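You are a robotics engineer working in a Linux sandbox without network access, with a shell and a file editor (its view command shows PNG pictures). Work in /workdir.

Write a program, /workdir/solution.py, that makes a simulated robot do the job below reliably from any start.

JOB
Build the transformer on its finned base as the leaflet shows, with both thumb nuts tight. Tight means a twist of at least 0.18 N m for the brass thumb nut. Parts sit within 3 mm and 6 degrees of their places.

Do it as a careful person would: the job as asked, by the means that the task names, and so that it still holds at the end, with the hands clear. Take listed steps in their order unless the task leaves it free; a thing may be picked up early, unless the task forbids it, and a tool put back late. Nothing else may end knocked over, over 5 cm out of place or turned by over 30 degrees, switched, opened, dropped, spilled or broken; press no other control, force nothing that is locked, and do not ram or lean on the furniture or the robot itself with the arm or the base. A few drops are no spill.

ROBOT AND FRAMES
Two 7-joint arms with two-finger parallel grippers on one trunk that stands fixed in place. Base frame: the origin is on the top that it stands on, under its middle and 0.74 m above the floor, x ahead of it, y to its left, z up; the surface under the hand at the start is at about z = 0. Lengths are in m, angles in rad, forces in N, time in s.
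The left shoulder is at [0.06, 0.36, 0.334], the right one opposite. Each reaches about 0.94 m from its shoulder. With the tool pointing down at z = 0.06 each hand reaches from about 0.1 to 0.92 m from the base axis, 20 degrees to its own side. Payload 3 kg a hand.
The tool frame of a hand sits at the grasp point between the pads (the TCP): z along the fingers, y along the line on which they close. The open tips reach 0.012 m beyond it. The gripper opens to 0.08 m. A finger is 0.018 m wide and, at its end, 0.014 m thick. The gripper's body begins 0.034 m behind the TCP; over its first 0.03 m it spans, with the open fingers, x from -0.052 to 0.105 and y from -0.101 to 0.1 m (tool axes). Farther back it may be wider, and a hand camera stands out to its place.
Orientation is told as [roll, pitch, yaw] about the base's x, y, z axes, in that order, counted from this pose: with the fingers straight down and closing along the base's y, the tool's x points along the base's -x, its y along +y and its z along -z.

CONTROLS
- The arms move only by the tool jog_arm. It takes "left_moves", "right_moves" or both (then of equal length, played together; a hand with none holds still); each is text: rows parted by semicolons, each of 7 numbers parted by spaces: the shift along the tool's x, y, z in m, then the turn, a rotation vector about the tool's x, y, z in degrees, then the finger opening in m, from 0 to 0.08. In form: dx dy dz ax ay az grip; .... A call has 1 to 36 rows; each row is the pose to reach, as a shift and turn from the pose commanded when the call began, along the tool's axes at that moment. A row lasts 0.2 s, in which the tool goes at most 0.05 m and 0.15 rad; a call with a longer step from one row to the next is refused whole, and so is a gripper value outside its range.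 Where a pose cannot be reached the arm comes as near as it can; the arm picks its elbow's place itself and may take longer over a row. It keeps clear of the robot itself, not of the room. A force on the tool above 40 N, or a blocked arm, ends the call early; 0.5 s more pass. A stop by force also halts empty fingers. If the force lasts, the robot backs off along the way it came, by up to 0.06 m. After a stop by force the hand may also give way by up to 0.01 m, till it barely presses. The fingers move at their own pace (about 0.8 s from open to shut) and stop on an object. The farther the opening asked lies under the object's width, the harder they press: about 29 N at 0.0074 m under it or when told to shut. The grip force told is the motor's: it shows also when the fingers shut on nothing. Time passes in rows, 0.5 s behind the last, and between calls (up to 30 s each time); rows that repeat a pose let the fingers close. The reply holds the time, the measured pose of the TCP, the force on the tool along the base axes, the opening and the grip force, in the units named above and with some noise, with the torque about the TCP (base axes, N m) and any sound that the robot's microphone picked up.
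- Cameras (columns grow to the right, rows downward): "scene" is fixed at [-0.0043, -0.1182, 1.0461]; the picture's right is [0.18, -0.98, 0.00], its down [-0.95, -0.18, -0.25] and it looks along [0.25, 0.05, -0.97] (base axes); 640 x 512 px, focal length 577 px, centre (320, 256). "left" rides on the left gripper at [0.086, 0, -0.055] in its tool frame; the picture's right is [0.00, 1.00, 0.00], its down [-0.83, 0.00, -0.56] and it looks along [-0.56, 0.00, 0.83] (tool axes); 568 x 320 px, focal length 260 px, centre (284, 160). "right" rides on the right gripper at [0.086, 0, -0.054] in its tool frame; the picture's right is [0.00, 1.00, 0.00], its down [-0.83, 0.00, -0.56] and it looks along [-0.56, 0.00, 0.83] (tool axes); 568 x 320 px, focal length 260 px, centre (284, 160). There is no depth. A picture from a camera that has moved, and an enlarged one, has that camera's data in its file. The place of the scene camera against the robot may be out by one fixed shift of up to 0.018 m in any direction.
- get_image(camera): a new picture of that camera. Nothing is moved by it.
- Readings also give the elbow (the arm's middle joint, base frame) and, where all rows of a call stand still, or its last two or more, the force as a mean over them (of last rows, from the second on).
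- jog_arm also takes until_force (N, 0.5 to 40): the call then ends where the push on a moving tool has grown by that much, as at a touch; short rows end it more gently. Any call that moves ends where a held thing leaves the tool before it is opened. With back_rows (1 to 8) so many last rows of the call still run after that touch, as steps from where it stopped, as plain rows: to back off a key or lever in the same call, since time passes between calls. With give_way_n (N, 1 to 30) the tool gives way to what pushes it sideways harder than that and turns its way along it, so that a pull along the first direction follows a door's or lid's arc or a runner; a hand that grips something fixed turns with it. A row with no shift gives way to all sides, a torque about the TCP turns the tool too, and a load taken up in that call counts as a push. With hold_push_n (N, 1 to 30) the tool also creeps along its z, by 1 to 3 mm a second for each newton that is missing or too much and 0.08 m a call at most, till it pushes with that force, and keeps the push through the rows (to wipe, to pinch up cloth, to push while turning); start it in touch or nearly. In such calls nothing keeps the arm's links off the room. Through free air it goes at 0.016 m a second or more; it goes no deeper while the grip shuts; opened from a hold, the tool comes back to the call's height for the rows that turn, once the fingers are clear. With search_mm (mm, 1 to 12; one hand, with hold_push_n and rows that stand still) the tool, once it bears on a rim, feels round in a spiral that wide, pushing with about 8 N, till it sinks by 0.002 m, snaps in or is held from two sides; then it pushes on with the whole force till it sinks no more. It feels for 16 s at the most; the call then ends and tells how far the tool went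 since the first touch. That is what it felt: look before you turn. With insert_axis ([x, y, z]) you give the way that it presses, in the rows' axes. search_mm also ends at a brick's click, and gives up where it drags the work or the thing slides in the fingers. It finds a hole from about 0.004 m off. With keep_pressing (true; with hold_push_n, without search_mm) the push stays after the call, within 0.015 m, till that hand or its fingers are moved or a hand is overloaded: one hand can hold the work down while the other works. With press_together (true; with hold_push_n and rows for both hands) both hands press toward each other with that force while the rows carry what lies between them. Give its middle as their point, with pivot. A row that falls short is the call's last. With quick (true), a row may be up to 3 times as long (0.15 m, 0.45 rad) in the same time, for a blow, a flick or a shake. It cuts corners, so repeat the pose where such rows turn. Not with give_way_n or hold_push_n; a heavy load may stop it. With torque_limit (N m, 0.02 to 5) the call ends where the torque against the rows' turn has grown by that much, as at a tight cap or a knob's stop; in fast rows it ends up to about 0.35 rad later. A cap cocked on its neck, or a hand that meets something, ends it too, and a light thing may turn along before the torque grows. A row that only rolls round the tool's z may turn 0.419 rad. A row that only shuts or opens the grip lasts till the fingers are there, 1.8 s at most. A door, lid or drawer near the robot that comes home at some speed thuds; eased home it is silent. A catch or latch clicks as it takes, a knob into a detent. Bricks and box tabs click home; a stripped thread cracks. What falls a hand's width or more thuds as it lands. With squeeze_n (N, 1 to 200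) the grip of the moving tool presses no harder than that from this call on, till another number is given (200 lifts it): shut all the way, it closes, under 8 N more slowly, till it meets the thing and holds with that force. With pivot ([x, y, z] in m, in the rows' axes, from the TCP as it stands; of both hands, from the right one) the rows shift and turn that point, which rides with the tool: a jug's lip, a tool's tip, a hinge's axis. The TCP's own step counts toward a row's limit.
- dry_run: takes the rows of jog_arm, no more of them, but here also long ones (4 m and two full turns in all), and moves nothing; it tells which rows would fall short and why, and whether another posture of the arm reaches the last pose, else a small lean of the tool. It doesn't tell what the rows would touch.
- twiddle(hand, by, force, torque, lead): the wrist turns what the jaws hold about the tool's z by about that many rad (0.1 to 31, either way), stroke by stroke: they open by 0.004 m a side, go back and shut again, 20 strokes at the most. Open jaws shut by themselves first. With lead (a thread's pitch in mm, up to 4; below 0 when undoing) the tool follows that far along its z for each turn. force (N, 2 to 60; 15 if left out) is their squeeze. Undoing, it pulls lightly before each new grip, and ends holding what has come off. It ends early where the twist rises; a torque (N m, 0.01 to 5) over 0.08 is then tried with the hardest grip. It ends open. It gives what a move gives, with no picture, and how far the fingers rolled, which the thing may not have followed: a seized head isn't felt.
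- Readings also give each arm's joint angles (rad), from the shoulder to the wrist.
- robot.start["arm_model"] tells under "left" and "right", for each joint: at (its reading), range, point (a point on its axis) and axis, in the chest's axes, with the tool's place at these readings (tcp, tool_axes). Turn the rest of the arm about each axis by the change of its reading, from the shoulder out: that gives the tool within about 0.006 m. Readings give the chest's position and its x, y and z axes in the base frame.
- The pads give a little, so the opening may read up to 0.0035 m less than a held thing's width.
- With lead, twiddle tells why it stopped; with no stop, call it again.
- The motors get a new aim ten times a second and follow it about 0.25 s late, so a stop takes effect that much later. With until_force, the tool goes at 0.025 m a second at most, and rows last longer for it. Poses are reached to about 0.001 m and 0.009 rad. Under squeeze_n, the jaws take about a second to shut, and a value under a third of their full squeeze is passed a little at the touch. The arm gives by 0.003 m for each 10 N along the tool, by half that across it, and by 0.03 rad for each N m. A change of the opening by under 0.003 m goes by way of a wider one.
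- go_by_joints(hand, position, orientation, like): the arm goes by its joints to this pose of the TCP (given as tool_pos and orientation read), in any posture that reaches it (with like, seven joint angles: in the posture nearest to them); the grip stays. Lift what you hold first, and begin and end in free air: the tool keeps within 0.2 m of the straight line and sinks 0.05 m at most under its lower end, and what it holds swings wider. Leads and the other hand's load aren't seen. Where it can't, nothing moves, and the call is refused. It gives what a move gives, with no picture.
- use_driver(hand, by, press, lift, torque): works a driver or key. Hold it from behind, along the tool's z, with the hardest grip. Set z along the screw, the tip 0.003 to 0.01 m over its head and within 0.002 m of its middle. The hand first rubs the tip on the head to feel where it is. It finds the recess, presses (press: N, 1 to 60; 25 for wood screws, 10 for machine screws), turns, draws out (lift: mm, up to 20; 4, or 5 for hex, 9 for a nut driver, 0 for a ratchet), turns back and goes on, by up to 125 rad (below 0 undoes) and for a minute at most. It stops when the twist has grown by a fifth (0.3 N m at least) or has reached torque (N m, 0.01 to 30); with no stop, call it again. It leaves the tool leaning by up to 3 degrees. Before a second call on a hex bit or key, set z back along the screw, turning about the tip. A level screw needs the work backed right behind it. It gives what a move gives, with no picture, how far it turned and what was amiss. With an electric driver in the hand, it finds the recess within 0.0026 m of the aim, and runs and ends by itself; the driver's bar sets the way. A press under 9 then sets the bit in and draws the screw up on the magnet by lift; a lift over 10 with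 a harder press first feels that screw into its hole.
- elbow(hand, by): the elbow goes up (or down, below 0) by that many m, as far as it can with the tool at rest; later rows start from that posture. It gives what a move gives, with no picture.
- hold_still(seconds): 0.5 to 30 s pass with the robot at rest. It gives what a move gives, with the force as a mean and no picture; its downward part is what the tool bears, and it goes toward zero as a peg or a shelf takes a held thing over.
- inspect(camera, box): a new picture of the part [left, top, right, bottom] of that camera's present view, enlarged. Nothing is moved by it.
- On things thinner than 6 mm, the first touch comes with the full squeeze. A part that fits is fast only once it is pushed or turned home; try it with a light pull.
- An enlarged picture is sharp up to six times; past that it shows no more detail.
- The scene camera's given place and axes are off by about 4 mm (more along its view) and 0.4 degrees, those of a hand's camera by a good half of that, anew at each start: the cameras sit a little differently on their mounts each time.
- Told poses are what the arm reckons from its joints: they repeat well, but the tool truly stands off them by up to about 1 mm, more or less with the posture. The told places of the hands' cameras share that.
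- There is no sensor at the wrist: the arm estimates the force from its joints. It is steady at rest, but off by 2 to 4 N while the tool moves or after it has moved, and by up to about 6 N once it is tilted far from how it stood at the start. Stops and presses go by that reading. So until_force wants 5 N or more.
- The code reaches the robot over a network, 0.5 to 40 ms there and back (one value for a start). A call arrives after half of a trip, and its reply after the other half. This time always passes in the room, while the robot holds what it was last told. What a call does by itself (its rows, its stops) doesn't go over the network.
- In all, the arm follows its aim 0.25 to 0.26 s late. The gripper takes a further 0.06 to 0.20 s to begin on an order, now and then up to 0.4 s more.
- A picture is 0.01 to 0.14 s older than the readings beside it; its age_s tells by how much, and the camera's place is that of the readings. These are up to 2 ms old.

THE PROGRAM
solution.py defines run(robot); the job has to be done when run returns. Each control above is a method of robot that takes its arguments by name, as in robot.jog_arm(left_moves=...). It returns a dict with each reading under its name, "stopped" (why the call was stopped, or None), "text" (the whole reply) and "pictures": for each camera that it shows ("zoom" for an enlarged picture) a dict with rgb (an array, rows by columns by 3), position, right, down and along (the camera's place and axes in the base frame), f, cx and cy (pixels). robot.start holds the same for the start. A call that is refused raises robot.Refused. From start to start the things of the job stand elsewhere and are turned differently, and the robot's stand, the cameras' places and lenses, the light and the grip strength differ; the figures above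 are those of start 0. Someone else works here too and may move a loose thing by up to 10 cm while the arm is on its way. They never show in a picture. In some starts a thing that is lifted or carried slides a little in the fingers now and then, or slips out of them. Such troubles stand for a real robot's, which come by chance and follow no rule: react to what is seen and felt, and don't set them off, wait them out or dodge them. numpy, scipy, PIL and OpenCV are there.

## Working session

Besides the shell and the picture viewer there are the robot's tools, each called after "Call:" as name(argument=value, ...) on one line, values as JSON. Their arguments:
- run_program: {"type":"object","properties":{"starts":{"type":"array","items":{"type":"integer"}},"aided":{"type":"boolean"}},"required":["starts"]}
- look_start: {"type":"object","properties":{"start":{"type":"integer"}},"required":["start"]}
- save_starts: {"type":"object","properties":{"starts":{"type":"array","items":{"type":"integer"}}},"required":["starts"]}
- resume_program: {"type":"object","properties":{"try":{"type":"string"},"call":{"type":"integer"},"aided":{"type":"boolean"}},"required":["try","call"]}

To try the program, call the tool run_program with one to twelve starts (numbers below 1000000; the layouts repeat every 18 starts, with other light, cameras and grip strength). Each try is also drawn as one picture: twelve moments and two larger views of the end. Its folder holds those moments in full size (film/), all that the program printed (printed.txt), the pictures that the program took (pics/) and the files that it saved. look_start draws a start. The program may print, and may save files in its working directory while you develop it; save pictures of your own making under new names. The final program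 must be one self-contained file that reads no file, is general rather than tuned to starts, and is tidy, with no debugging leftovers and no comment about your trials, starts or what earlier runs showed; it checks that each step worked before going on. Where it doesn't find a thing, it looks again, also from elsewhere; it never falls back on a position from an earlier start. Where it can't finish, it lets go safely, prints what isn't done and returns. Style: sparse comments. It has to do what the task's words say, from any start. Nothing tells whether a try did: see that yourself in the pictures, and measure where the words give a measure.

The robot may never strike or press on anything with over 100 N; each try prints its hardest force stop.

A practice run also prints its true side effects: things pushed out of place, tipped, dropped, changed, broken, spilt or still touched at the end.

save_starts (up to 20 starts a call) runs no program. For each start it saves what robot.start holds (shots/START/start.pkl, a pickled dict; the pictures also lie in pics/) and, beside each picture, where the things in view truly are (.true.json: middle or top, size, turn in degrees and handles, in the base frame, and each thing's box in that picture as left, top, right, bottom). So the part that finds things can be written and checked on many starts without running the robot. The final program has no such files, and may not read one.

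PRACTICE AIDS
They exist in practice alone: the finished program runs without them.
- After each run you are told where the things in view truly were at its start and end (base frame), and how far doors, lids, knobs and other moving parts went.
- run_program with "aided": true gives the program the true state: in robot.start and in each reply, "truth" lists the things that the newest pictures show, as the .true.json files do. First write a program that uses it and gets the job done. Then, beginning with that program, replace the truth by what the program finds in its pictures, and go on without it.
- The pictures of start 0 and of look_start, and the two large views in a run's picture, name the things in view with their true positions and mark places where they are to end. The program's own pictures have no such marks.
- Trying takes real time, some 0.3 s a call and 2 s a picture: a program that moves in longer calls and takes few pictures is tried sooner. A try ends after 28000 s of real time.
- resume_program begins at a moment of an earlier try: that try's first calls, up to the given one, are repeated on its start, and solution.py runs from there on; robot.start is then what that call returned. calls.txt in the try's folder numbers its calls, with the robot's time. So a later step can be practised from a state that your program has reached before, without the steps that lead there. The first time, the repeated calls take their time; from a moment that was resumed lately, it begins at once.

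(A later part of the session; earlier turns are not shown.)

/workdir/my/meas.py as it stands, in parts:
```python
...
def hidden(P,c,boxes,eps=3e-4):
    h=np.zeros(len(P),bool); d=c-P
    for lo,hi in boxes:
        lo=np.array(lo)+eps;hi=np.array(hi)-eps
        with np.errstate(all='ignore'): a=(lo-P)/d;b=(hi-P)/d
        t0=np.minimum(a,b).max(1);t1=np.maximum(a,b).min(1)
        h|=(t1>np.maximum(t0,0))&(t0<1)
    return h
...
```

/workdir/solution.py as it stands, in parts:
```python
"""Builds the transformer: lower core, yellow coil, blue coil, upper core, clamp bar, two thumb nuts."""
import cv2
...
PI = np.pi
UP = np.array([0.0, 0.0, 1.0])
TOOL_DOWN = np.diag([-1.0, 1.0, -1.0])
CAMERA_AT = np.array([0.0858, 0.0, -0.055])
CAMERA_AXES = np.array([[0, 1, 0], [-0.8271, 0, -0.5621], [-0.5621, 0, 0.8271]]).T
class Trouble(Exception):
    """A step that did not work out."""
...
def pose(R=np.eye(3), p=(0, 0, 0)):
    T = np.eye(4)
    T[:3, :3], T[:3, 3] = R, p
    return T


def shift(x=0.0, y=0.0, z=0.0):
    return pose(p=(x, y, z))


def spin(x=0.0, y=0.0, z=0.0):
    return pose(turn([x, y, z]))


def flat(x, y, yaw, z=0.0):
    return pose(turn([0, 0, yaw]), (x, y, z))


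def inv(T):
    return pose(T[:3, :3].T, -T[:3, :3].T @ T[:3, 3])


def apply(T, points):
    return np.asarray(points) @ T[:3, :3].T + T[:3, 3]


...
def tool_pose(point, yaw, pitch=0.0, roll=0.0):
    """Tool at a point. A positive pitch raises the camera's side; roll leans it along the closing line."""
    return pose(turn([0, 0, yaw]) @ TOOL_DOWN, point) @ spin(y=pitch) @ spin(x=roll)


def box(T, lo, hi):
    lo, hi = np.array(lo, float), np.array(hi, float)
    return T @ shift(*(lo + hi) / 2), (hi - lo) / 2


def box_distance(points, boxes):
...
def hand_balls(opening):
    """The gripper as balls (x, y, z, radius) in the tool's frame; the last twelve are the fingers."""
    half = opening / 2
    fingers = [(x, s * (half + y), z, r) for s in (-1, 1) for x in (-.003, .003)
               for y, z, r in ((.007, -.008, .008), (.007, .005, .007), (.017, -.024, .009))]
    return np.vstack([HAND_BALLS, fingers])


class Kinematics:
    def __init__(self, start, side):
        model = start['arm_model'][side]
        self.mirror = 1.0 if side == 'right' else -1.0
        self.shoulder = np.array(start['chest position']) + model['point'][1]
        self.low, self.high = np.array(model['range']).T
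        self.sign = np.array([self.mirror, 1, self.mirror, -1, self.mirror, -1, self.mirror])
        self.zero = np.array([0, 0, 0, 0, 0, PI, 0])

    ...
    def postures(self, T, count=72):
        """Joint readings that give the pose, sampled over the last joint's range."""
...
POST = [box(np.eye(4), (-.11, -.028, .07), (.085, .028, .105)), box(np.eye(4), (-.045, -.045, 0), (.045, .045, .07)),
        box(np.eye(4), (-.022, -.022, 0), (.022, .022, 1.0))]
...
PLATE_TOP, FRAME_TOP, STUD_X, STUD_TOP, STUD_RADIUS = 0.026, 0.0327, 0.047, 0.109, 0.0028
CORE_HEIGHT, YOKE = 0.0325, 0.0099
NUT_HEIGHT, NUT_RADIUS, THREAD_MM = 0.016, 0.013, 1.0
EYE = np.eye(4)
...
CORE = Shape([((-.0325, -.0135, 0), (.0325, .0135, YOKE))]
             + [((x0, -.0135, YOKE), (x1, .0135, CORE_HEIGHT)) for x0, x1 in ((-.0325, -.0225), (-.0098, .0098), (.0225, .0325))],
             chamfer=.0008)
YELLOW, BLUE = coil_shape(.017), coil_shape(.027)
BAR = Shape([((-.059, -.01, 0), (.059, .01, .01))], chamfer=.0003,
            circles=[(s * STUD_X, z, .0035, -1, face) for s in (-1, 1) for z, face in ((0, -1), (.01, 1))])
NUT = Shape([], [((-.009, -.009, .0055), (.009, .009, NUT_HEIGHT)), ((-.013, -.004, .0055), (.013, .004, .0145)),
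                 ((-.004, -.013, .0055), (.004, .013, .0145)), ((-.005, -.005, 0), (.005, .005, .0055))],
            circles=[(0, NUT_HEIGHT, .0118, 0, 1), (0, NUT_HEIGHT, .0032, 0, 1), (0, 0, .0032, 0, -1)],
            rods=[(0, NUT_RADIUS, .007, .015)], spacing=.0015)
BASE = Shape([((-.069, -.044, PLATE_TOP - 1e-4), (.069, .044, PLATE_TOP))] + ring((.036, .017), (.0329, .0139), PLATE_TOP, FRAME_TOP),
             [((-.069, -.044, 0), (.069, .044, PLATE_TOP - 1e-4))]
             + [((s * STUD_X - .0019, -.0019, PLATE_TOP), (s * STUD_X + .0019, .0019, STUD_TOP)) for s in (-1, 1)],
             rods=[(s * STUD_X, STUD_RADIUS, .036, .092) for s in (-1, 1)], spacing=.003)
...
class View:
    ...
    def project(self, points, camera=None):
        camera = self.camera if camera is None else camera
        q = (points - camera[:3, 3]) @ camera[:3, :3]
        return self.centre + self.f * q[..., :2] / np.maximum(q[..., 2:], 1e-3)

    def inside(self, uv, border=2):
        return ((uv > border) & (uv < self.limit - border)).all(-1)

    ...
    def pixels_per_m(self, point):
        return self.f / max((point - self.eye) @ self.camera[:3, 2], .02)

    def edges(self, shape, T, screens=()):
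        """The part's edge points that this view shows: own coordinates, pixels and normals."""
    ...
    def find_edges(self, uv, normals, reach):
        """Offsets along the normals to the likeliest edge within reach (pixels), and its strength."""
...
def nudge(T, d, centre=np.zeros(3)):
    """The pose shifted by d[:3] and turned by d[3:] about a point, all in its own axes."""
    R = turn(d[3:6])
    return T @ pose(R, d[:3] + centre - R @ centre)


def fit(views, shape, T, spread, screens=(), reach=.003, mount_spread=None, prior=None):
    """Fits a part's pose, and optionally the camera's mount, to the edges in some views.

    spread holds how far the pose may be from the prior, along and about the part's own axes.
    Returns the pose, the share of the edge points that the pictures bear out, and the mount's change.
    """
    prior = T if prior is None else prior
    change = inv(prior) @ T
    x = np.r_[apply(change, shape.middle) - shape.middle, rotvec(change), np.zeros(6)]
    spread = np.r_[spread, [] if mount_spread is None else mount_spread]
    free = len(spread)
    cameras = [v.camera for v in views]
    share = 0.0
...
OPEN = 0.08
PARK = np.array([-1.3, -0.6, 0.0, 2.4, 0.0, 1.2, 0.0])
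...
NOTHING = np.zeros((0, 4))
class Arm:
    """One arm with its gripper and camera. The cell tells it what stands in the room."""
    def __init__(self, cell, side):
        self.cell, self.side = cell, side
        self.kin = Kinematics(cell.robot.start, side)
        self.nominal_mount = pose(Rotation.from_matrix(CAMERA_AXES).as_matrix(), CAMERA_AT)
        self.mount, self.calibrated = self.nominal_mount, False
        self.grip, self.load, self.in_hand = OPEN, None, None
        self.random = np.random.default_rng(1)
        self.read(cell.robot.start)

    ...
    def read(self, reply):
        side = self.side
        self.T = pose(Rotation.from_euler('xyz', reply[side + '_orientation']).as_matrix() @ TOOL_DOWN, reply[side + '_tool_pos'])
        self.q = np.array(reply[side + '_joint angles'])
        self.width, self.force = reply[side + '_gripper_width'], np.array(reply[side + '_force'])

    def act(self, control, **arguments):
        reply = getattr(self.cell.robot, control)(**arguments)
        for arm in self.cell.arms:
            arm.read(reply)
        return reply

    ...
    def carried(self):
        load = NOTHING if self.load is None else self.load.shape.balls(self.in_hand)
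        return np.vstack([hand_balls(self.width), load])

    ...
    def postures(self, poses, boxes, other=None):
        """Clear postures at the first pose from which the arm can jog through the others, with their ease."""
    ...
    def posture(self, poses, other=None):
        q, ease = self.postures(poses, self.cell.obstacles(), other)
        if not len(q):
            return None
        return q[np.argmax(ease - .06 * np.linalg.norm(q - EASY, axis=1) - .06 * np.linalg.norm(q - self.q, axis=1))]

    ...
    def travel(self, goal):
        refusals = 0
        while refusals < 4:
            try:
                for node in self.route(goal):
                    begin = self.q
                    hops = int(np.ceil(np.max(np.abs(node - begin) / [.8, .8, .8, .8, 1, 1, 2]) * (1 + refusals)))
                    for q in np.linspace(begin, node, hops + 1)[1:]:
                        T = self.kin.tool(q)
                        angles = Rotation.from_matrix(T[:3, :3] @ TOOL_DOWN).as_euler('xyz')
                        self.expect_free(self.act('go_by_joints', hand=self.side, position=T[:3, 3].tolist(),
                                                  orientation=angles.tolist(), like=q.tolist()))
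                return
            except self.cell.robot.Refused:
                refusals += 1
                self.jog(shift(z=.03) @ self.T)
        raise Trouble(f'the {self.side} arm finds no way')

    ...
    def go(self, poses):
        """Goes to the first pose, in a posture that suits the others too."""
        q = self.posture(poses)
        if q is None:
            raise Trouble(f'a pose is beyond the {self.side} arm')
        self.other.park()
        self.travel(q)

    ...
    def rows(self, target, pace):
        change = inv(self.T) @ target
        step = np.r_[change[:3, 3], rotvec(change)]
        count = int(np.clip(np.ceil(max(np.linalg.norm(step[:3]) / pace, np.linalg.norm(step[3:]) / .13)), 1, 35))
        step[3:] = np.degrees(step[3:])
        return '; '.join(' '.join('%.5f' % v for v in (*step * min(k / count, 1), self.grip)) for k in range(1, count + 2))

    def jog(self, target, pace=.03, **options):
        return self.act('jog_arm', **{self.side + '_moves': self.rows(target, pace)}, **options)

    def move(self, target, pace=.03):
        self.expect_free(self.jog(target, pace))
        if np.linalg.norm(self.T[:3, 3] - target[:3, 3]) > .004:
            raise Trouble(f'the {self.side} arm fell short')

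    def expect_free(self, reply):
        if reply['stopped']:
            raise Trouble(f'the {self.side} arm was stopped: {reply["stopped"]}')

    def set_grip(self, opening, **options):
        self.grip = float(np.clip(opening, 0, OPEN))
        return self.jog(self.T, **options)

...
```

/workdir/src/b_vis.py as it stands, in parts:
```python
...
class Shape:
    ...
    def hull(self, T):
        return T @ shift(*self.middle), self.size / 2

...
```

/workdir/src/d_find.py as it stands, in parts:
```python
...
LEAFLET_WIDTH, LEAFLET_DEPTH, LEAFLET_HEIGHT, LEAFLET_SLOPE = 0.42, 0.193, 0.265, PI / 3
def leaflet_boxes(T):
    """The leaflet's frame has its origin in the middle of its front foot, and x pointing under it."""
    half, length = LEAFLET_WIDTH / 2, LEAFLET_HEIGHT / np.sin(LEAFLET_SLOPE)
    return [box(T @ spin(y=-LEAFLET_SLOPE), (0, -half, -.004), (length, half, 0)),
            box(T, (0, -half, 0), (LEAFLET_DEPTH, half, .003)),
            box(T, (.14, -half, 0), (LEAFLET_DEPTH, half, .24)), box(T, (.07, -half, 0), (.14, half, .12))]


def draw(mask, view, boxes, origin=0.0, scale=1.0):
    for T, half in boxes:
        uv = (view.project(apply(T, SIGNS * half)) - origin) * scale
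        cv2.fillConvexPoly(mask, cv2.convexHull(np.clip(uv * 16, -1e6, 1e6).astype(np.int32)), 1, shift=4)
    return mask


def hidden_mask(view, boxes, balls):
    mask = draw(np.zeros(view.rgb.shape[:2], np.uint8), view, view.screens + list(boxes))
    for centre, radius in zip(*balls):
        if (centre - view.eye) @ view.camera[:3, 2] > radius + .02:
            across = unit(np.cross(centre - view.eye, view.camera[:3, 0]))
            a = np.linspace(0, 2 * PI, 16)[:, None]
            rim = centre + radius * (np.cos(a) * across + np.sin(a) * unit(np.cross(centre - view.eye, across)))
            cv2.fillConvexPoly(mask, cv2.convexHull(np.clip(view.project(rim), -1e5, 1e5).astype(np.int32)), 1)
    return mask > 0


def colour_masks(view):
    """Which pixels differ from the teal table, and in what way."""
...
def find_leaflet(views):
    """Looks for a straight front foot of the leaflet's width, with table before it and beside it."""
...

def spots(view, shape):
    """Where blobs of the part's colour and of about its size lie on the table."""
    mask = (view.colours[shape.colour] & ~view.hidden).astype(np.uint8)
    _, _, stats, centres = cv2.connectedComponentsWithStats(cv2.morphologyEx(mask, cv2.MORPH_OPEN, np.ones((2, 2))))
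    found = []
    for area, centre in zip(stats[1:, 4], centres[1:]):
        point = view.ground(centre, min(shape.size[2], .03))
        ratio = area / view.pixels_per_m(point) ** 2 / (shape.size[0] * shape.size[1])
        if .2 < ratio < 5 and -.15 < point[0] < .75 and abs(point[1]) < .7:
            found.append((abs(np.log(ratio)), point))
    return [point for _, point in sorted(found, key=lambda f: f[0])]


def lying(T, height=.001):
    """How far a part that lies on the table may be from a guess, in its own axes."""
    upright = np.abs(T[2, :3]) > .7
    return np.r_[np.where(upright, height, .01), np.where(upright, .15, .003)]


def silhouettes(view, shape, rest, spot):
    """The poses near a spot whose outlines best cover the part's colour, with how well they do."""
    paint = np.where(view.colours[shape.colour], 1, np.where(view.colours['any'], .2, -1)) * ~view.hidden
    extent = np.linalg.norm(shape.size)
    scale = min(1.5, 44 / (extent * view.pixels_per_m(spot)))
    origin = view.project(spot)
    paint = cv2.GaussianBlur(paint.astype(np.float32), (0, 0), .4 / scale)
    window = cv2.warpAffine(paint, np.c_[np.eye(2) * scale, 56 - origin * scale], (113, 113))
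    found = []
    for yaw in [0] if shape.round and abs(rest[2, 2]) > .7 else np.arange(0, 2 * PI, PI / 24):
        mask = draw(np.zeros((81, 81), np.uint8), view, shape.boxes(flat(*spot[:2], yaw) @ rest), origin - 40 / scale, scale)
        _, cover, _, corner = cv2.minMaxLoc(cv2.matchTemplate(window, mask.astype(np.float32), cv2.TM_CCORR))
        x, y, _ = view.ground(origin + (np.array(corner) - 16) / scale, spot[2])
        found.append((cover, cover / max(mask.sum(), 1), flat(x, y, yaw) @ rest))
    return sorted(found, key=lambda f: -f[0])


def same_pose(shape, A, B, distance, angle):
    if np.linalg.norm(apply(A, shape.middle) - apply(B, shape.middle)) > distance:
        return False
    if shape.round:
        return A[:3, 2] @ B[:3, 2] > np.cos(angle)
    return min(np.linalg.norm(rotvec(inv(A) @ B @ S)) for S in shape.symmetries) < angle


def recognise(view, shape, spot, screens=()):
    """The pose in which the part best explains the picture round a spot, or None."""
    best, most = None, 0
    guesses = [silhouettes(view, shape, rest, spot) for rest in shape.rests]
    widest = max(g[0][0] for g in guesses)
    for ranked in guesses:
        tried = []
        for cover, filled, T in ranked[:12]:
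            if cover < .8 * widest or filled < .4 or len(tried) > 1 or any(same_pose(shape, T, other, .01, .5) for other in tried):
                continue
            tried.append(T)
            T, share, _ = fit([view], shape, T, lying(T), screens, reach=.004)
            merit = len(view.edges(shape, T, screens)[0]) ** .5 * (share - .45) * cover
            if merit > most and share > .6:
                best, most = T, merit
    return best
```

View /workdir/my/a.png

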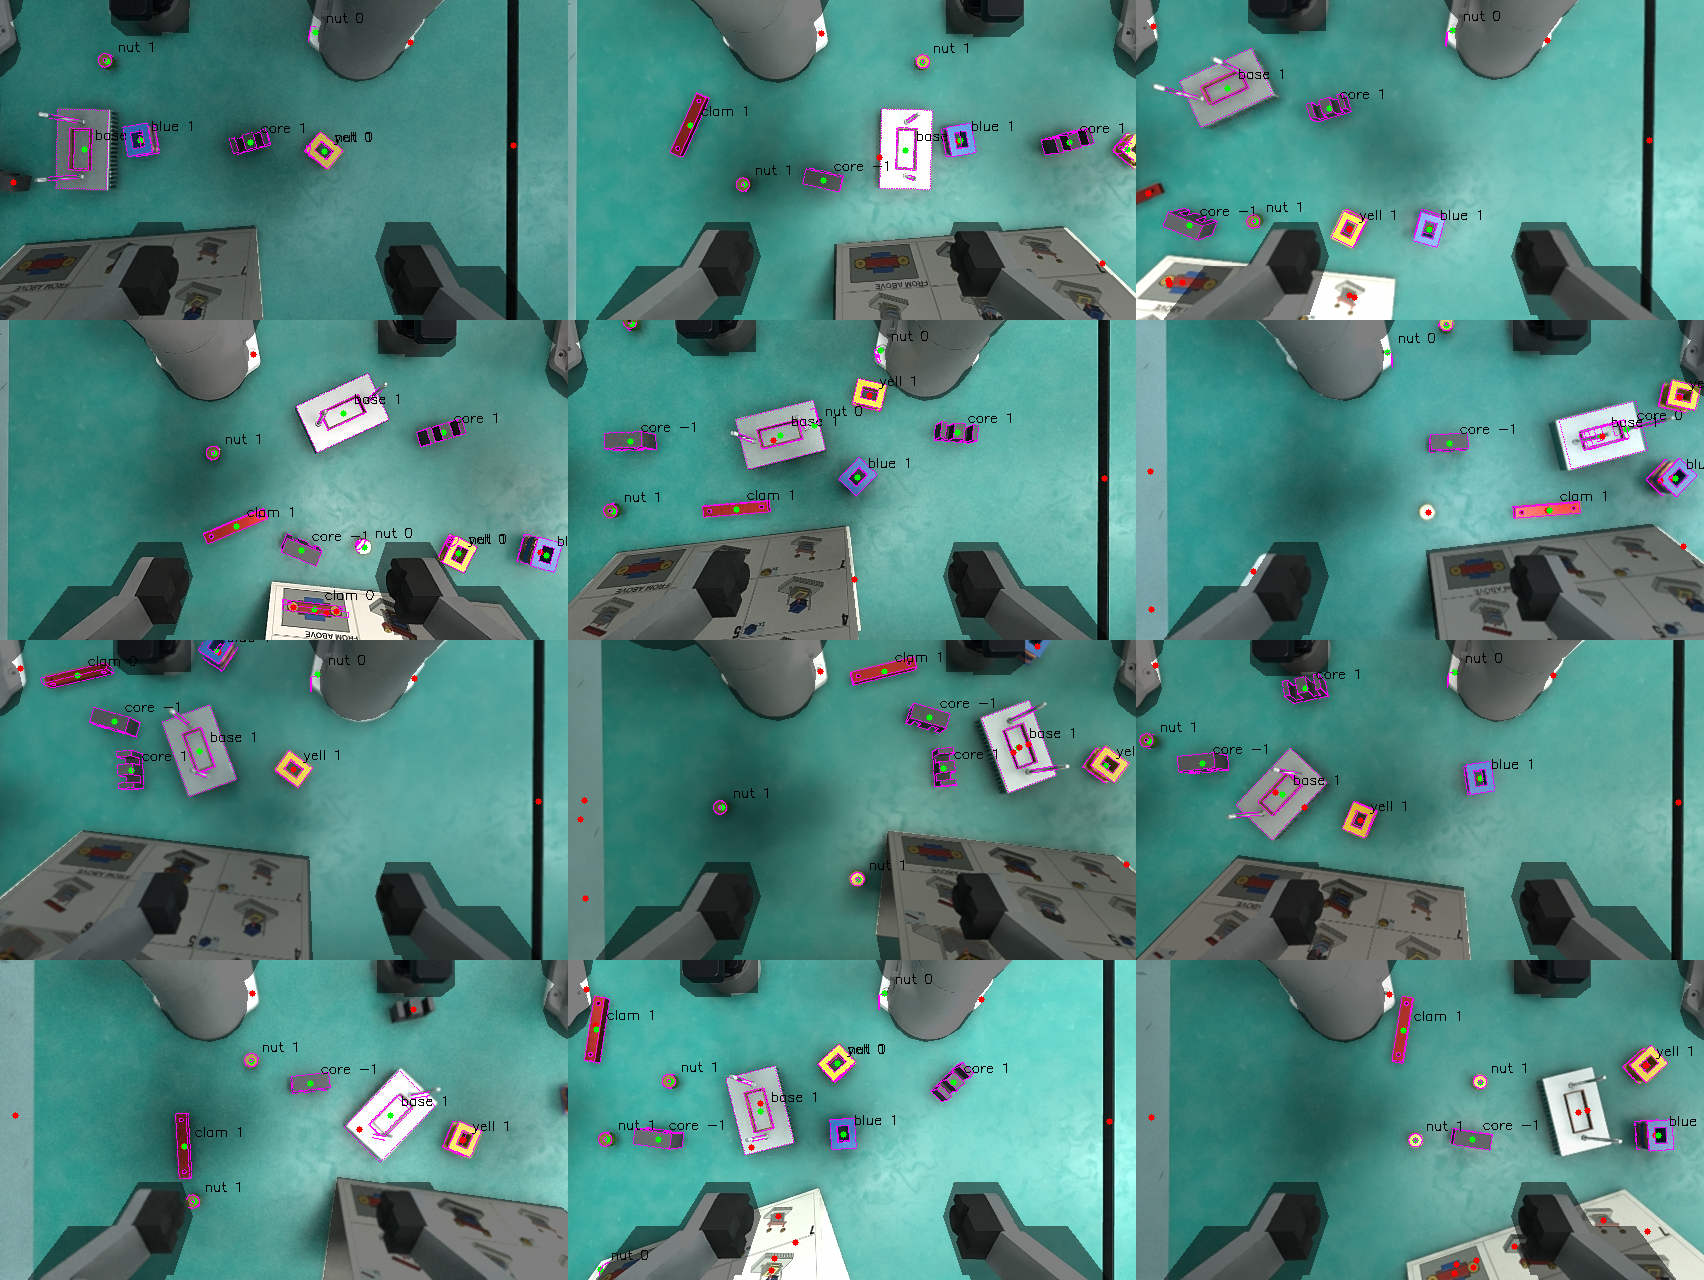

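```bash
cd /workdir; cat > src/e_cell.py <<'EOF'


# ---------------------------------------------------------------- what is known of the work place

STOCK = {BASE: 1, YELLOW: 1, BLUE: 1, BAR: 1, CORE: 2, NUT: 2}
# side, the camera's x, y and z, the tool's yaw and pitch
STATIONS = [('left', .25, .2, .48, 0, .25), ('left', .27, .2, .48, 0, .7), ('right', .27, -.2, .48, 0, .7),
            ('right', .27, -.22, .48, 0, .25), ('right', .22, -.05, .42, .6, .9), ('right', .3, -.5, .45, -.5, .75),
            ('right', .45, -.4, .45, .4, .35), ('left', .22, .08, .42, -.6, .9), ('left', .3, .5, .45, .5, .75),
            ('left', .45, .5, .45, -.4, .35), ('left', .35, 0, .45, -1.2, .6)]


class Thing:
    def __init__(self, shape, T):
        self.shape, self.T = shape, T

    @property
    def middle(self):
        return apply(self.T, self.shape.middle)

    @property
    def corners(self):
        return apply(self.T, self.shape.corners)


def camera_pose(point, distance, yaw, pitch):
    """The tool's pose that has its camera look at a point from a distance."""
    T = tool_pose((0, 0, 0), yaw, pitch)
    return shift(*(point - apply(T, CAMERA_AT + distance * CAMERA_AXES[:, 2]))) @ T


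def hand_gap(T, opening, boxes):
    balls = hand_balls(opening)
    return (box_distance(apply(T, balls[:, :3]), boxes) - balls[:, 3]).min()


class Cell:
    def __init__(self, robot):
        self.robot = robot
        self.lens = {side: (*picture['rgb'].shape[1::-1], picture['f']) for side, picture in robot.start['pictures'].items()}
        self.arms = [Arm(self, side) for side in ('left', 'right')]
        self.leaflet, self.things, self.built = None, [], []

    def known(self, shape):
        return [thing for thing in self.things if thing.shape is shape]

    def missing(self, shape):
        others = self.built + [arm.load for arm in self.arms if arm.load]
        return STOCK[shape] - sum(thing.shape is shape for thing in self.things + others)

    @property
    def base(self):
        return self.known(BASE)[0]

    def standing(self, without=None):
        stack = [Thing(part.shape, base.T @ part.T) for base in self.known(BASE) for part in self.built if part is not without]
        return [thing for thing in self.things if thing is not without] + stack

    def furniture(self):
        if self.leaflet is None:
            return [box(EYE, (.33, -.35, 0), (1, .55, LEAFLET_HEIGHT)), box(EYE, (.68, -2, 0), (2, 2, 2))]
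        rear = max(apply(self.leaflet, (LEAFLET_DEPTH, s * LEAFLET_WIDTH / 2, 0))[0] for s in (-1, 1))
        return leaflet_boxes(self.leaflet) + [box(EYE, (max(.66, rear), -2, 0), (2, 2, 2))]

    def obstacles(self, without=None):
        return self.furniture() + [b for thing in self.standing(without)
                                   for b in (BASE.boxes(thing.T) if thing.shape is BASE else [thing.shape.hull(thing.T)])]

    def screens(self, without=None):
        return POST + [b for thing in self.standing(without) for b in thing.shape.boxes(thing.T)]

    # ---- looking

    def look(self, arm, points=None):
        view = arm.view(points)
        view.load = [] if arm.load is None else arm.load.shape.boxes(view.holder @ arm.in_hand)
        boxes = POST[:2] + view.load + ([] if self.leaflet is None else leaflet_boxes(self.leaflet))
        boxes += [box(shift(*a.kin.shoulder[:2]), (-.15, -.098, 0), (.05, .098, .02)) for a in self.arms]
        balls = [a.kin.balls(a.q, NOTHING if a is arm else a.carried()) for a in self.arms]
        view.hidden = hidden_mask(view, boxes, (np.vstack([c[0] for c, _ in balls]), np.concatenate([r for _, r in balls])))
        view.colours = colour_masks(view)
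        return view

    def observe(self, arm, view=None):
        """Forgets things that are no longer where they were, and looks for those that are missing."""
        view = self.look(arm) if view is None else view
        for thing in list(self.things):
            own = thing.shape.boxes(thing.T)[:1 if thing.shape is BASE else None]
            shown = (draw(np.zeros(view.hidden.shape, np.uint8), view, own) > 0) & ~view.hidden
            area = np.prod(np.sort(thing.shape.size)[:2]) * view.pixels_per_m(thing.middle) ** 2
            if view.inside(view.project(thing.middle)) and shown.sum() > .3 * area and view.colours['any'][shown].mean() < .45:
                self.things.remove(thing)
        for shape in STOCK:
            for spot in spots(view, shape, self.explained(view))[:4] if self.missing(shape) > 0 else []:
                if self.missing(shape) > 0:
                    close = self.look(arm, spot + SIGNS * (.015 + shape.size.max() / 2))
                    close.hidden |= self.explained(close)
                    T = recognise(close, shape, spot, self.screens() + close.load)
                    if T is not None and box_distance(apply(T, shape.middle), self.obstacles() + POST) > .003:
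                        self.things.append(Thing(shape, T))

    def explained(self, view):
        boxes = [(T, half + .002) for thing in self.standing() for T, half in thing.shape.boxes(thing.T)]
        return draw(np.zeros(view.hidden.shape, np.uint8), view, boxes) > 0

    def survey(self, wanted=tuple(STOCK)):
        views = []
        stations = STATIONS + STATIONS[:4]
        busy = [arm.side for arm in self.arms if np.abs(arm.q - PARK).max() > .3]
        if self.leaflet is not None and len(busy) == 1:
            stations = sorted(STATIONS[:4], key=lambda s: s[0] != busy[0]) + stations[4:]
        for side, x, y, z, yaw, pitch in stations:
            if self.leaflet is not None and not any(self.missing(shape) > 0 for shape in wanted):
                return
            arm = next(arm for arm in self.arms if arm.side == side)
            T = camera_pose(np.array([x, y, z]), 0, yaw, pitch)
            if arm.posture([T]) is None:
                continue
            arm.go([T])
            if self.leaflet is None:
                views.append(self.look(arm))
                self.leaflet = find_leaflet(views)
            if self.leaflet is not None:
                self.observe(arm)

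    def refit(self, arm, thing, view=None, reach=.004):
        """Measures a known thing anew; one that has gone is forgotten and looked for."""
        view = self.look(arm, thing.corners) if view is None else view
        screens = self.screens(thing) + view.load if thing.shape is not BASE else self.stack_screens() + view.load
        T, share, _ = fit([view], thing.shape, thing.T, lying(thing.T), screens, reach)
        if share < .5:
            self.things.remove(thing)
            self.observe(arm)
            raise Trouble(f'the {thing.shape.name} is not where it was')
        thing.T = level(thing.shape, T)

    def stack_screens(self):
        return [b for part in self.built for b in part.shape.boxes(self.base.T @ part.T)]

    def calibrate(self, arm):
        """Finds how the hand's camera sits on its mount, from several views of the base."""
        views, base = [], self.base
        heading = np.arctan2(*(base.middle - arm.kin.shoulder)[1::-1])
        for yaw, pitch, aside in ((-1.6, 0, .05), (-.8, .5, -.07), (0, 0, 0), (.8, .5, .07), (1.6, 0, -.05)):
            for spare in (0, -.3, .3, -.6, .6):
                T = camera_pose(apply(base.T, (0, 0, PLATE_TOP)), .24, heading / 2 + yaw + spare, pitch) @ shift(y=aside)
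                if hand_gap(T, OPEN, self.obstacles()) > .025 and arm.posture([T]) is not None:
                    arm.go([T])
                    views.append(self.look(arm, base.corners + SIGNS * .015))
                    break
        screens = self.stack_screens()
        T = recognise(views[-1], BASE, apply(base.T, (0, 0, PLATE_TOP)), screens) if len(views) > 2 else None
        mount = arm.mount
        for reach in (.01, .003) if T is not None else ():
            T, share, change = fit(views, BASE, T, lying(T), screens, reach, mount_spread=[.003] * 3 + [.006] * 3)
            mount = mount @ change
            for view in views:
                view.camera = view.holder @ mount
        if T is None or share < .6:
            self.things.remove(base)
            raise Trouble('the base was not made out')
        arm.mount, arm.calibrated, base.T = mount, True, level(BASE, T)
EOF
cat > src/f_job.py <<'EOF'


# ---------------------------------------------------------------- the job

class Step:
    """A part, its seat on the base, the height at which it first meets its guide, and the grasp that suits the seat."""

    def __init__(self, name, shape, bottom, entry, height, offset=0.0, pitch=0.0, x=0.0, rest=0):
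        self.name, self.shape, self.bottom, self.entry = name, shape, bottom, entry
        self.seat = shift(x, 0, bottom) @ shape.rests[rest]
        self.seats = [self.seat @ S for S in shape.symmetries if S[2, 2] > 0]
        self.grasp = inv(self.seat) @ tool_pose((x - offset, 0, bottom + height), 0, pitch)
        self.high = STUD_TOP + .03 - bottom


COIL_SEAT, BAR_SEAT = PLATE_TOP + YOKE, PLATE_TOP + 2 * CORE_HEIGHT
STEPS = [Step('lower core', CORE, PLATE_TOP, .0067, .032, .002, -.21),
         Step('yellow coil', YELLOW, COIL_SEAT, .0226, .0145, .0135),
         Step('blue coil', BLUE, COIL_SEAT + .017, .0056, .023),
         Step('upper core', CORE, PLATE_TOP + CORE_HEIGHT, .0214, .028, rest=1),
         Step('clamp bar', BAR, BAR_SEAT, .018, .0135),
         Step('first nut', NUT, BAR_SEAT + .01, .008, .015, x=STUD_X),
         Step('second nut', NUT, BAR_SEAT + .01, .008, .015, x=-STUD_X)]
TWIST = 0.28


def span(shape, G):
    return np.abs(G[:3, 1]) @ shape.size if not (shape.round and abs(G[2, 1]) < .5) else shape.size[0]


def back(T, distance):
    return T @ shift(z=-distance)


class Grasp:
    """An arm, the tool's pose in a thing's frame, the opening, and how far behind it the approach begins."""

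    def __init__(self, arm, G, opening, run_up, merit):
        self.arm, self.G, self.opening, self.run_up, self.merit = arm, G, opening, run_up, merit


class Builder:
    def __init__(self, robot):
        self.cell = Cell(robot)

    # ---- planning

    def try_grasp(self, arm, thing, G, boxes):
        T = thing.T @ G
        body = hand_balls(0)[:-12]
        if (apply(T, body[:, :3])[:, 2] - body[:, 3]).min() < .004:
            return None
        for spare in (.024, .012):
            opening = min(OPEN, span(thing.shape, G) + spare)
            gap = min(hand_gap(back(T, d), opening, boxes + POST) for d in (0, .015, .03, .05))
            if gap > .003:
                break
        else:
            return None
        for run_up in (.14, .1, .06):
            if hand_gap(back(T, run_up), OPEN, boxes + POST) > .008:
                ease = arm.postures([T, back(T, run_up / 2), back(T, run_up)], boxes)[1]
                if len(ease):
                    return Grasp(arm, G, opening, run_up, ease.max() + min(gap, .015) * 40 + run_up * 3 + spare * 10)
        return None

    def seat_path(self, step, seat, in_hand):
        T = self.cell.base.T @ seat @ inv(in_hand)
        path = [shift(z=step.high) @ T, shift(z=step.high / 2) @ T, T]
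        return path + [T @ spin(z=a) for a in (-.6, .6)] if step.shape.round else path

    def best_seat(self, arm, step, in_hand):
        """The best of the seat's equal turns for this arm, with its ease."""
        boxes = self.cell.furniture() + POST + [t.shape.hull(t.T) for t in self.cell.things if t.shape is not BASE]
        best = (None, 0)
        for seat in step.seats:
            path = self.seat_path(step, seat, in_hand)
            gap = min(hand_gap(T, .06, boxes) for T in path)
            ease = arm.postures(path, boxes)[1] if gap > .004 else []
            if len(ease) and ease.max() * min(gap / .02, 1) > best[1]:
                best = (seat, ease.max() * min(gap / .02, 1))
        return best

    def direct_grasps(self, step, thing, boxes, seat_ease):
        for S in step.shape.symmetries:
            if (thing.T @ S)[2, :3] @ step.seat[2, :3] > .9:
                for arm, ease in seat_ease.items():
                    grasp = self.try_grasp(arm, thing, S @ step.grasp, boxes) if ease else None
                    if grasp:
                        grasp.merit += ease + .25 * (np.abs(arm.q - PARK).max() > .3)
                        yield grasp

    def other_grasps(self, thing):
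        shape, boxes = thing.shape, self.cell.obstacles(thing)
        upright = np.argmax(np.abs(thing.T[2, :3]))
        flat_axis = thing.T[:3, (upright + 1) % 3]
        top = thing.middle[2] + shape.size[upright] / 2
        count = 12 if shape.round and upright == 2 else 4
        found = []
        for yaw in np.arctan2(flat_axis[1], flat_axis[0]) + np.arange(count) * 2 * PI / count:
            ahead = np.array([np.cos(yaw), np.sin(yaw), 0])
            length = 0 if shape.round else np.abs(ahead @ thing.T[:3, :3]) @ shape.size / 2 - .011
            for offset in (0, -length, length)[:3 if length > .005 else 1]:
                for pitch in (0, -.25, .3, .55, .78):
                    height = max(top - shape.size[upright] + .0015 + .012 * np.cos(pitch) + .009 * abs(np.sin(pitch)), top - .01)
                    G = inv(thing.T) @ tool_pose(thing.middle * [1, 1, 0] + offset * ahead + height * UP, yaw, pitch)
                    for arm in self.cell.arms if span(shape, G) < .067 else []:
                        grasp = self.try_grasp(arm, thing, G, boxes)
                        if grasp:
                            grasp.merit -= abs(offset) * 12 + abs(pitch) * .5
                            found.append(grasp)
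        return sorted(found, key=lambda g: -g.merit)

    def free_places(self, shape, rest, near, without):
        """Poses on open table, the roomiest and nearest first."""
        grid = np.array([(x, y, .01) for x in np.arange(.2, .53, .04) for y in np.arange(-.45, .46, .05)])
        feet = [box(shift(*arm.kin.shoulder[:2]), (-.1, -.1, 0), (.1, .1, .3)) for arm in self.cell.arms]
        room = box_distance(grid, self.cell.obstacles(without) + POST + feet) - np.linalg.norm(shape.size) / 2
        merit = np.minimum(room, .07) * 6 - np.linalg.norm(grid - near, axis=1) * .4 - np.linalg.norm(grid - [.34, 0, 0], axis=1) * .5
        return [flat(*grid[i, :2], yaw) @ rest for i in np.argsort(-merit)[:14] if room[i] > .015
                for yaw in np.arange(8) * PI / 4]

    def plan(self, step):
        """A thing, a grasp, and either None (it can go straight to its seat) or a better place to lay it first."""
        cell = self.cell
        seat_ease = {arm: self.best_seat(arm, step, inv(step.grasp))[1] for arm in cell.arms}
        if not any(seat_ease.values()):
            raise Trouble('its seat is out of reach')

        def lies_right(thing):
            return max((thing.T @ S)[2, :3] @ step.seat[2, :3] for S in step.shape.symmetries) > .9

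        things = [thing for thing in cell.known(step.shape) if lies_right(thing)]
        direct = [(grasp, thing) for thing in things for grasp in self.direct_grasps(step, thing, cell.obstacles(thing), seat_ease)]
        if direct:
            grasp, thing = max(direct, key=lambda d: d[0].merit)
            return thing, grasp, None
        for thing in things:
            boxes = cell.obstacles(thing)
            rest = shift(*-thing.middle[:2]) @ thing.T
            for grasp in self.other_grasps(thing)[:4]:
                options = []
                for place in self.free_places(step.shape, rest, thing.middle, thing):
                    laid = Thing(step.shape, place)
                    there = self.try_grasp(grasp.arm, laid, grasp.G, boxes)
                    onward = max((g.merit for g in self.direct_grasps(step, laid, boxes, seat_ease)), default=0) if there else 0
                    if onward:
                        options.append((there.merit + onward, len(options), place))
                    if len(options) > 3:
                        break
                if options:
                    return thing, grasp, max(options)[2]
        raise Trouble('no way to take hold of it')

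    # ---- handling

    def pick(self, thing, grasp):
        cell, arm, G = self.cell, grasp.arm, grasp.G
        arm.go([back(thing.T @ G, d) for d in (grasp.run_up, grasp.run_up / 2, 0)])
        arm.grip = grasp.opening
        view = cell.look(arm)
        cell.observe(arm, view)
        if thing not in cell.things:
            raise Trouble(f'the {thing.shape.name} has been moved')
        planned = thing.T
        cell.refit(arm, thing, reach=.008)
        if np.linalg.norm((thing.T - planned)[:3, 3]) > .012 or hand_gap(thing.T @ G, grasp.opening, cell.obstacles(thing)) < -.001:
            raise Trouble('the grasp has to be planned anew')
        arm.move(back(thing.T @ G, .035))
        cell.refit(arm, thing)
        arm.move(back(thing.T @ G, .018), .01)
        arm.expect_free(arm.jog(thing.T @ G, .004, until_force=8))
        in_hand = inv(arm.T) @ thing.T
        arm.set_grip(0)
        if not -.005 < arm.width - span(thing.shape, G) < .002:
            raise Trouble(f'the {thing.shape.name} is not in the grip')
        cell.things.remove(thing)
        arm.load, arm.in_hand = thing, between_pads(thing.shape, in_hand, G)
        arm.move(shift(z=.006) @ back(arm.T, grasp.run_up - .006), .02)
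        self.check_load(arm)

    def check_load(self, arm, view=None):
        """Measures how the held part sits between the pads."""
        shape = arm.load.shape
        if view is None:
            view = self.cell.look(arm, apply(arm.T @ arm.in_hand, shape.corners + SIGNS * .006))
        closing = np.abs(arm.in_hand[1, :3])
        spread = np.r_[np.full(3, .002), .008 + .08 * closing]
        if shape.round:
            spread[3:] = (.05, .05, .001)
        best = (None, 0)
        for slide, swing in ((0, 0), (.004, 0), (0, .15), (0, -.15), (.008, 0), (.004, .3), (.004, -.3)):
            guess = view.holder @ shift(z=slide) @ spin(y=swing) @ arm.in_hand
            T, share, _ = fit([view], shape, guess, spread)
            if share > best[1]:
                best = (T, share)
            if best[1] > .7:
                break
        if best[1] < .5:
            raise Trouble(f'the {shape.name} is not seen in the grip')
        arm.in_hand = inv(view.holder) @ best[0]

    def let_go(self, arm, spare=.014):
        arm.load = None
        arm.set_grip(arm.width + spare)

    def lay_down(self, arm, place):
        cell, thing = self.cell, arm.load
        T = place @ inv(arm.in_hand)
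        arm.go([shift(z=.1) @ T, shift(z=.05) @ T, T])
        self.check_load(arm)
        T = place @ inv(arm.in_hand)
        arm.move(shift(z=.012) @ T)
        arm.jog(shift(z=-.004) @ T, .002, until_force=6)
        self.let_go(arm)
        thing.T = place
        cell.things.append(thing)
        arm.move(shift(z=.03) @ back(arm.T, .06))

    def line_up(self, arm, step, seat, height):
        """Brings the held part over its seat, going by pictures that show both."""
        cell = self.cell
        for attempt in range(4):
            arm.move(shift(z=height + .002 * (3 - attempt)) @ cell.base.T @ seat @ inv(arm.in_hand), .015)
            view = cell.look(arm, np.vstack([apply(cell.base.T, BASE.corners * [1, 1, 0] + PLATE_TOP * UP),
                                             apply(arm.T @ arm.in_hand, step.shape.corners)]))
            cell.refit(arm, cell.base, view)
            self.check_load(arm, view)
            miss = apply(view.holder @ arm.in_hand, step.shape.corners) - apply(cell.base.T @ seat, step.shape.corners)
            if np.abs(miss[:, :2]).max() < .0007:
                break

    def insert(self, arm, step):
        cell = self.cell
        seat = self.best_seat(arm, step, arm.in_hand)[0]
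        if seat is None:
            raise Trouble('the seat is out of reach with this grip')
        arm.go(self.seat_path(step, seat, arm.in_hand))
        cell.observe(arm)
        if not cell.known(BASE):
            raise Trouble('the base has been moved')
        cell.refit(arm, cell.base, reach=.006)
        self.check_load(arm)
        for attempt in range(3):
            self.line_up(arm, step, seat, step.entry + .003)
            target = cell.base.T @ seat @ inv(arm.in_hand)
            arm.move(shift(z=step.entry + .002) @ target, .003)
            arm.jog(shift(z=-.003) @ target, .002, until_force=7)
            left = arm.T[2, 3] - target[2, 3]
            if left < (.0015 if step.shape is not NUT else step.entry):
                return seat
            arm.move(shift(z=.004) @ arm.T, .002)
        raise Trouble('it does not go in')

    def verify(self, arm, step, seat):
        cell = self.cell
        part = Thing(step.shape, seat)
        cell.built.append(part)
        arm.move(shift(z=.05) @ arm.T, .02)
        view = cell.look(arm, cell.base.corners)
        cell.refit(arm, cell.base, view)
        T, share, _ = fit([view], step.shape, cell.base.T @ seat, [.003] * 3 + [.05] * 3, cell.screens(part))
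        arm.move(shift(z=max(0, STUD_TOP + .05 - arm.T[2, 3])) @ arm.T)
        if share < .5 or not same_pose(step.shape, T, cell.base.T @ seat, .002, .06):
            raise Trouble('it does not sit in its place')

    def screw_on(self, arm):
        for _ in range(3):
            reply = arm.act('twiddle', hand=arm.side, by=31, force=15, torque=TWIST, lead=THREAD_MM)
            print(reply['text'])

    def carry_out(self, step):
        cell = self.cell
        for _ in range(4):
            cell.survey((BASE, step.shape))
            if not cell.known(BASE) or not cell.known(step.shape):
                raise Trouble('it was not found')
            thing, grasp, place = self.plan(step)
            arm = grasp.arm
            if not arm.calibrated:
                cell.calibrate(arm)
                continue
            self.pick(thing, grasp)
            if place is not None:
                self.lay_down(arm, place)
                continue
            seat = self.insert(arm, step)
            if step.shape is NUT:
                return
            self.let_go(arm)
            self.verify(arm, step, seat)
            return

    def start(self):
        arms = self.cell.arms
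        arms[0].act('jog_arm', **{arm.side + '_moves': arm.rows(shift(z=.1) @ arm.T, .03) for arm in arms})
        self.cell.survey()
EOF
python3 - <<'EOF'
s=open('/workdir/src/d_find.py').read()
s=s.replace('''def spots(view, shape):''','''def spots(view, shape, explained):''')
s=s.replace('''(view.colours[shape.colour] & ~view.hidden).astype''','''(view.colours[shape.colour] & ~view.hidden & ~explained).astype''')
s=s.replace('''    return mask > 0
''','''    return cv2.dilate(mask, np.ones((5, 5))) > 0
''')
s=s.replace('''def silhouettes(''','''def level(shape, T):
    """The pose with its most upright axis set quite upright."""
    axis = T[:3, np.argmax(np.abs(T[2, :3]))]
    return nudge(T, np.r_[0, 0, 0, np.cross(axis * np.sign(axis[2]), UP) @ T[:3, :3]], shape.middle)


def silhouettes(''')
open('/workdir/src/d_find.py','w').write(s)
s=open('/workdir/src/f_job.py').read()
s=s.replace('''class Grasp:''','''def between_pads(shape, in_hand, G):
    """Where a part comes to lie when the pads close on it: squared up and in the middle."""
    x, _, z = apply(in_hand, shape.middle)
    T = inv(G)
    return shift(*([x, 0, z] - apply(T, shape.middle))) @ T


class Grasp:''')
open('/workdir/src/f_job.py','w').write(s)
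EOF
cat > my/dev.py <<'EOF'


# ======== development harness
import pickle as _pk, os as _os, time as _time, sys as _sys
np.set_printoptions(precision=2, suppress=True, linewidth=200)
_LOG = open('dev.txt', 'w'); _N = [0]; _CALLS = [0]; _NOW = [0]; _CELL = [None]
def _p(*a):
    print('[%d %.0fs]' % (_CALLS[0], _NOW[0]), *a, file=_LOG); _LOG.flush()
def _show(T): return '%s %s' % ((T[:3, 3] * 1e3).round(2), np.degrees(Rotation.from_matrix(T[:3, :3]).as_euler('xyz')).round(2))
def _overlay(v, shape, T, screens, tag):
    im = v.rgb[:, :, ::-1].copy()
    p, uv, n = v.edges(shape, T, screens)
    if len(p):
        off, st = v.find_edges(uv, n, 3)
        for (a, b), o, s in zip(uv, off, st): cv2.circle(im, (int(a * 16), int(b * 16)), 12, (255, 0, 255) if abs(o) < 1 and s > 4.5 else (0, 0, 255), -1, cv2.LINE_AA, 4)
    cv2.putText(im, '%d %s' % (_N[0], tag), (4, 14), 0, .45, (0, 255, 255), 1)
    _os.makedirs('ov', exist_ok=True); cv2.imwrite('ov_%03d.jpg' % _N[0], im, [1, 88])
_fit = fit
def fit(views, shape, T, spread, screens=(), *a, **k):
    r = _fit(views, shape, T, spread, screens, *a, **k)
    who = _sys._getframe(1).f_code.co_name
    if who != 'recognise':
        _N[0] += 1
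        _p('  fit#%d' % _N[0], who, shape.name, 'share %.2f' % r[1], 'n', len(views[-1].edges(shape, r[0], screens)[0]), 'd', _show(inv(T) @ r[0]), ('mount ' + _show(r[2])) if len(views) > 1 else '')
        _overlay(views[-1], shape, r[0], screens, who + ' ' + shape.name)
    return r
_rec = recognise
def recognise(view, shape, spot, *a, **k):
    T = _rec(view, shape, spot, *a, **k); _N[0] += 1
    _p('  recognise#%d' % _N[0], shape.name, spot.round(3) * 1e3, None if T is None else _show(T))
    _overlay(view, shape, shift(z=9) if T is None else T, (), 'rec ' + shape.name)
    return T
_act = Arm.act
def _act2(self, control, **k):
    try: r = _act(self, control, **k)
    except Exception as e:
        _p(self.side, control, 'REFUSED', e); raise
    _NOW[0] = r['time']
    extra = {a: b for a, b in k.items() if not a.endswith('_moves') and a not in ('hand', 'position', 'orientation', 'like')}
    if control != 'go_by_joints' or r['stopped'] or np.abs(self.q - k['like']).max() > .2:
        _p(self.side, control, _sys._getframe(2).f_code.co_name + '<' + _sys._getframe(3).f_code.co_name, extra or '', 'p', (self.T[:3, 3] * 1e3).round(1), 'w %.1f' % (self.width * 1e3), 'F', self.force, r['stopped'] or '', 'SHORT' if 'out of reach' in r['text'] else '')
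    if control not in ('jog_arm', 'go_by_joints') or (r['stopped'] and 'until_force' not in k) or 'ound' in r['text'].replace('round', ''): _p('TEXT', ' | '.join(l for l in r['text'].split('\n') if not l.startswith(('left_', 'right_', 'chest'))))
    return r
Arm.act = _act2
def _trace(cls, name, after=None):
    f = getattr(cls, name)
    def g(self, *a, **k):
        t = _time.process_time()
        _p('>>', name, *[getattr(x, 'name', getattr(x, 'side', '')) for x in a])
        try: r = f(self, *a, **k)
        except Trouble as e:
            _p('!!', name, e); raise
        if after: _p('<<', name, after(self, r, *a), 'cpu %.1f' % (_time.process_time() - t))
        return r
    setattr(cls, name, g)
_trace(Builder, 'plan', lambda s, r, *a: (r[1].arm.side, _show(r[0].T), 'tool', _show(r[0].T @ r[1].G @ pose(TOOL_DOWN)), r[1].run_up, round(r[1].merit, 2), None if r[2] is None else _show(r[2])))
_trace(Cell, 'calibrate', lambda s, r, arm: _show(inv(arm.nominal_mount) @ arm.mount) + ' base ' + _show(s.base.T))
for _n in ('pick', 'insert', 'lay_down', 'verify', 'screw_on', 'recover'):
    if hasattr(Builder, _n): _trace(Builder, _n)
class _Counting:
    def __init__(self, robot): self._r = robot
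    def __getattr__(self, n):
        v = getattr(self._r, n)
        if n in ('start', 'Refused'): return v
        def f(**k):
            _CALLS[0] += 1
            return v(**k)
        return f
def _save_state(b, name):
    c = b.cell
    ix = list(STOCK)
    _pk.dump(dict(call=_CALLS[0], leaflet=c.leaflet, things=[(ix.index(t.shape), t.T) for t in c.things], built=[(ix.index(t.shape), t.T) for t in c.built],
                  arms=[(a.mount, a.calibrated, a.grip, None if a.load is None else ix.index(a.load.shape), a.in_hand) for a in c.arms],
                  start={k: v for k, v in c.robot.start.items() if k != 'truth'}), open(name + '.pkl', 'wb'))
    _p('STATE', name, _CALLS[0])
def _load_state(robot, path):
    s = _pk.load(open(path, 'rb')); ix = list(STOCK)
    class R(_Counting):
        start = {**s['start'], **{k: v for k, v in robot.start.items() if k != 'pictures'}}
    b = Builder(R(robot)); c = b.cell; _CALLS[0] = s['call']
    c.leaflet = s['leaflet']; c.things = [Thing(ix[i], T) for i, T in s['things']]; c.built = [Thing(ix[i], T) for i, T in s['built']]
    for a, (m, cal, g, l, ih) in zip(c.arms, s['arms']):
        a.mount, a.calibrated, a.grip, a.load, a.in_hand = m, cal, g, None if l is None else Thing(ix[l], EYE), ih
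    return b
EOF
cat > my/p1.py <<'EOF'

def run(robot):
    b = Builder(_Counting(robot))
    b.start()
    for k, step in enumerate(STEPS[:6]):
        _save_state(b, 'state%d' % k)
        try: b.carry_out(step)
        except Trouble as e:
            print('trouble', step.name, e); return
    _save_state(b, 'state_end')
EOF
cat > mk.sh <<'EOF'
#!/bin/bash
cd /workdir; cat src/[a-z]_*.py "$@" > solution.py; python3 -m py_compile solution.py && python3 -c "import solution"; rm -rf dev.txt __pycache__
EOF
chmod +x mk.sh; ./mk.sh my/dev.py my/p1.py
cat > my/t5.py <<'EOF'
import pickle,sys,json,time
exec(''.join(open('src/'+f).read() for f in sorted(__import__('os').listdir('src'))))
np.set_printoptions(precision=3,suppress=True,linewidth=220)
def setup(i):
    class R: start=pickle.load(open(f'shots/{i}/start.pkl','rb'))
    b=Builder(R); c=b.cell
    for t in json.load(open(f'shots/{i}/pics/000_scene.true.json'))['things']:
        T=flat(*t['centre'][:2],np.radians(t['yaw']))
        if t['name']=='leaflet': c.leaflet=T@spin(z=PI/2)@shift(-.0965); continue
        sh={'transformer base':BASE,'ferrite core':CORE,'clamp bar':BAR,'brass thumb nut':NUT}.get(t['name']) or (YELLOW if t['size'][2]<.02 else BLUE)
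        c.things.append(Thing(sh,T@sh.rests[1 if t['tilt'] else 0]))
    for a in c.arms: a.q=PARK
    return b
if __name__=='__main__':
  for i in sorted(set(range(18))-{1,2,5,17}):
    b=setup(i); c=b.cell; out=[]; t=time.time()
    for step in STEPS:
        try:
            if not c.known(step.shape): out.append('-'); continue
            th,g,pl=b.plan(step)
            s=g.arm.side[0]+'%.1f'%g.merit
            if pl is not None:
                s='[%s p%.0f ->%s '%(s,np.degrees(np.arccos(-(th.T@g.G)[2,2])),pl[:2,3]); th.T=pl; th,g,pl=b.plan(step); s+=g.arm.side[0]+']'
            c.things.remove(th); c.built.append(Thing(step.shape,step.seat)); out.append(s)
        except Trouble as e: out.append('FAIL(%s)'%e)
    print(i,*out,'%.0fs'%(time.time()-t))
EOF
python3 my/t5.py
```

```text
0 r3.1 l2.2 l3.3 l3.3 r1.6 l2.6 r2.4 2s
3 [l1.1 p14 ->[0.28 0.4 ] l] FAIL(no way to take hold of it) r2.4 l2.7 FAIL(no way to take hold of it) r2.9 l2.0 5s
4 l2.9 l2.7 l2.7 l2.9 [l1.9 p32 ->[0.28 0.05] l] l3.3 l3.3 2s
6 r2.9 [r1.9 p0 ->[0.36 0.35] r] [l1.2 p14 ->[0.32 0.35] l] r2.7 l2.0 r3.3 r3.0 6s
7 r3.3 r2.2 [r1.2 p14 ->[0.28 0.25] r] r2.1 l1.4 r2.7 [r1.5 p14 ->[ 0.36 -0.25] r] 5s
8 l3.2 r3.3 [l1.9 p45 ->[0.32 0.4 ] l] r3.3 [r1.6 p0 ->[ 0.2  -0.05] r] r3.3 l3.3 6s
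9 l3.3 l3.3 l3.3 l3.3 l3.3 l3.3 l3.3 1s
10 FAIL(no way to take hold of it) r3.3 [l1.9 p45 ->[0.28 0.2 ] r] l3.3 r2.3 r3.3 FAIL(no way to take hold of it) 6s
11 l2.9 r3.3 l2.7 l3.3 l2.6 l3.3 r2.1 3s
12 l3.3 r3.2 [r2.1 p14 ->[0.28 0.2 ] r] l3.3 l3.3 l3.0 l2.4 4s
13 r3.2 r3.3 l2.5 l3.3 [l1.6 p14 ->[ 0.32 -0.2 ] l] l3.3 l3.3 3s
14 l3.2 l3.2 l2.7 l3.3 l2.8 l3.3 l2.6 1s
15 [r2.0 p17 ->[0.36 0.15] r] [r2.1 p14 ->[0.28 0.2 ] r] [l2.1 p0 ->[0.36 0.15] r] l3.3 l3.3 l3.3 [r1.6 p45 ->[ 0.28 -0.2 ] l] 11s
16 r3.3 r3.3 l2.4 r3.2 [r1.7 p45 ->[ 0.32 -0.2 ] l] r3.3 l2.9 4s
```

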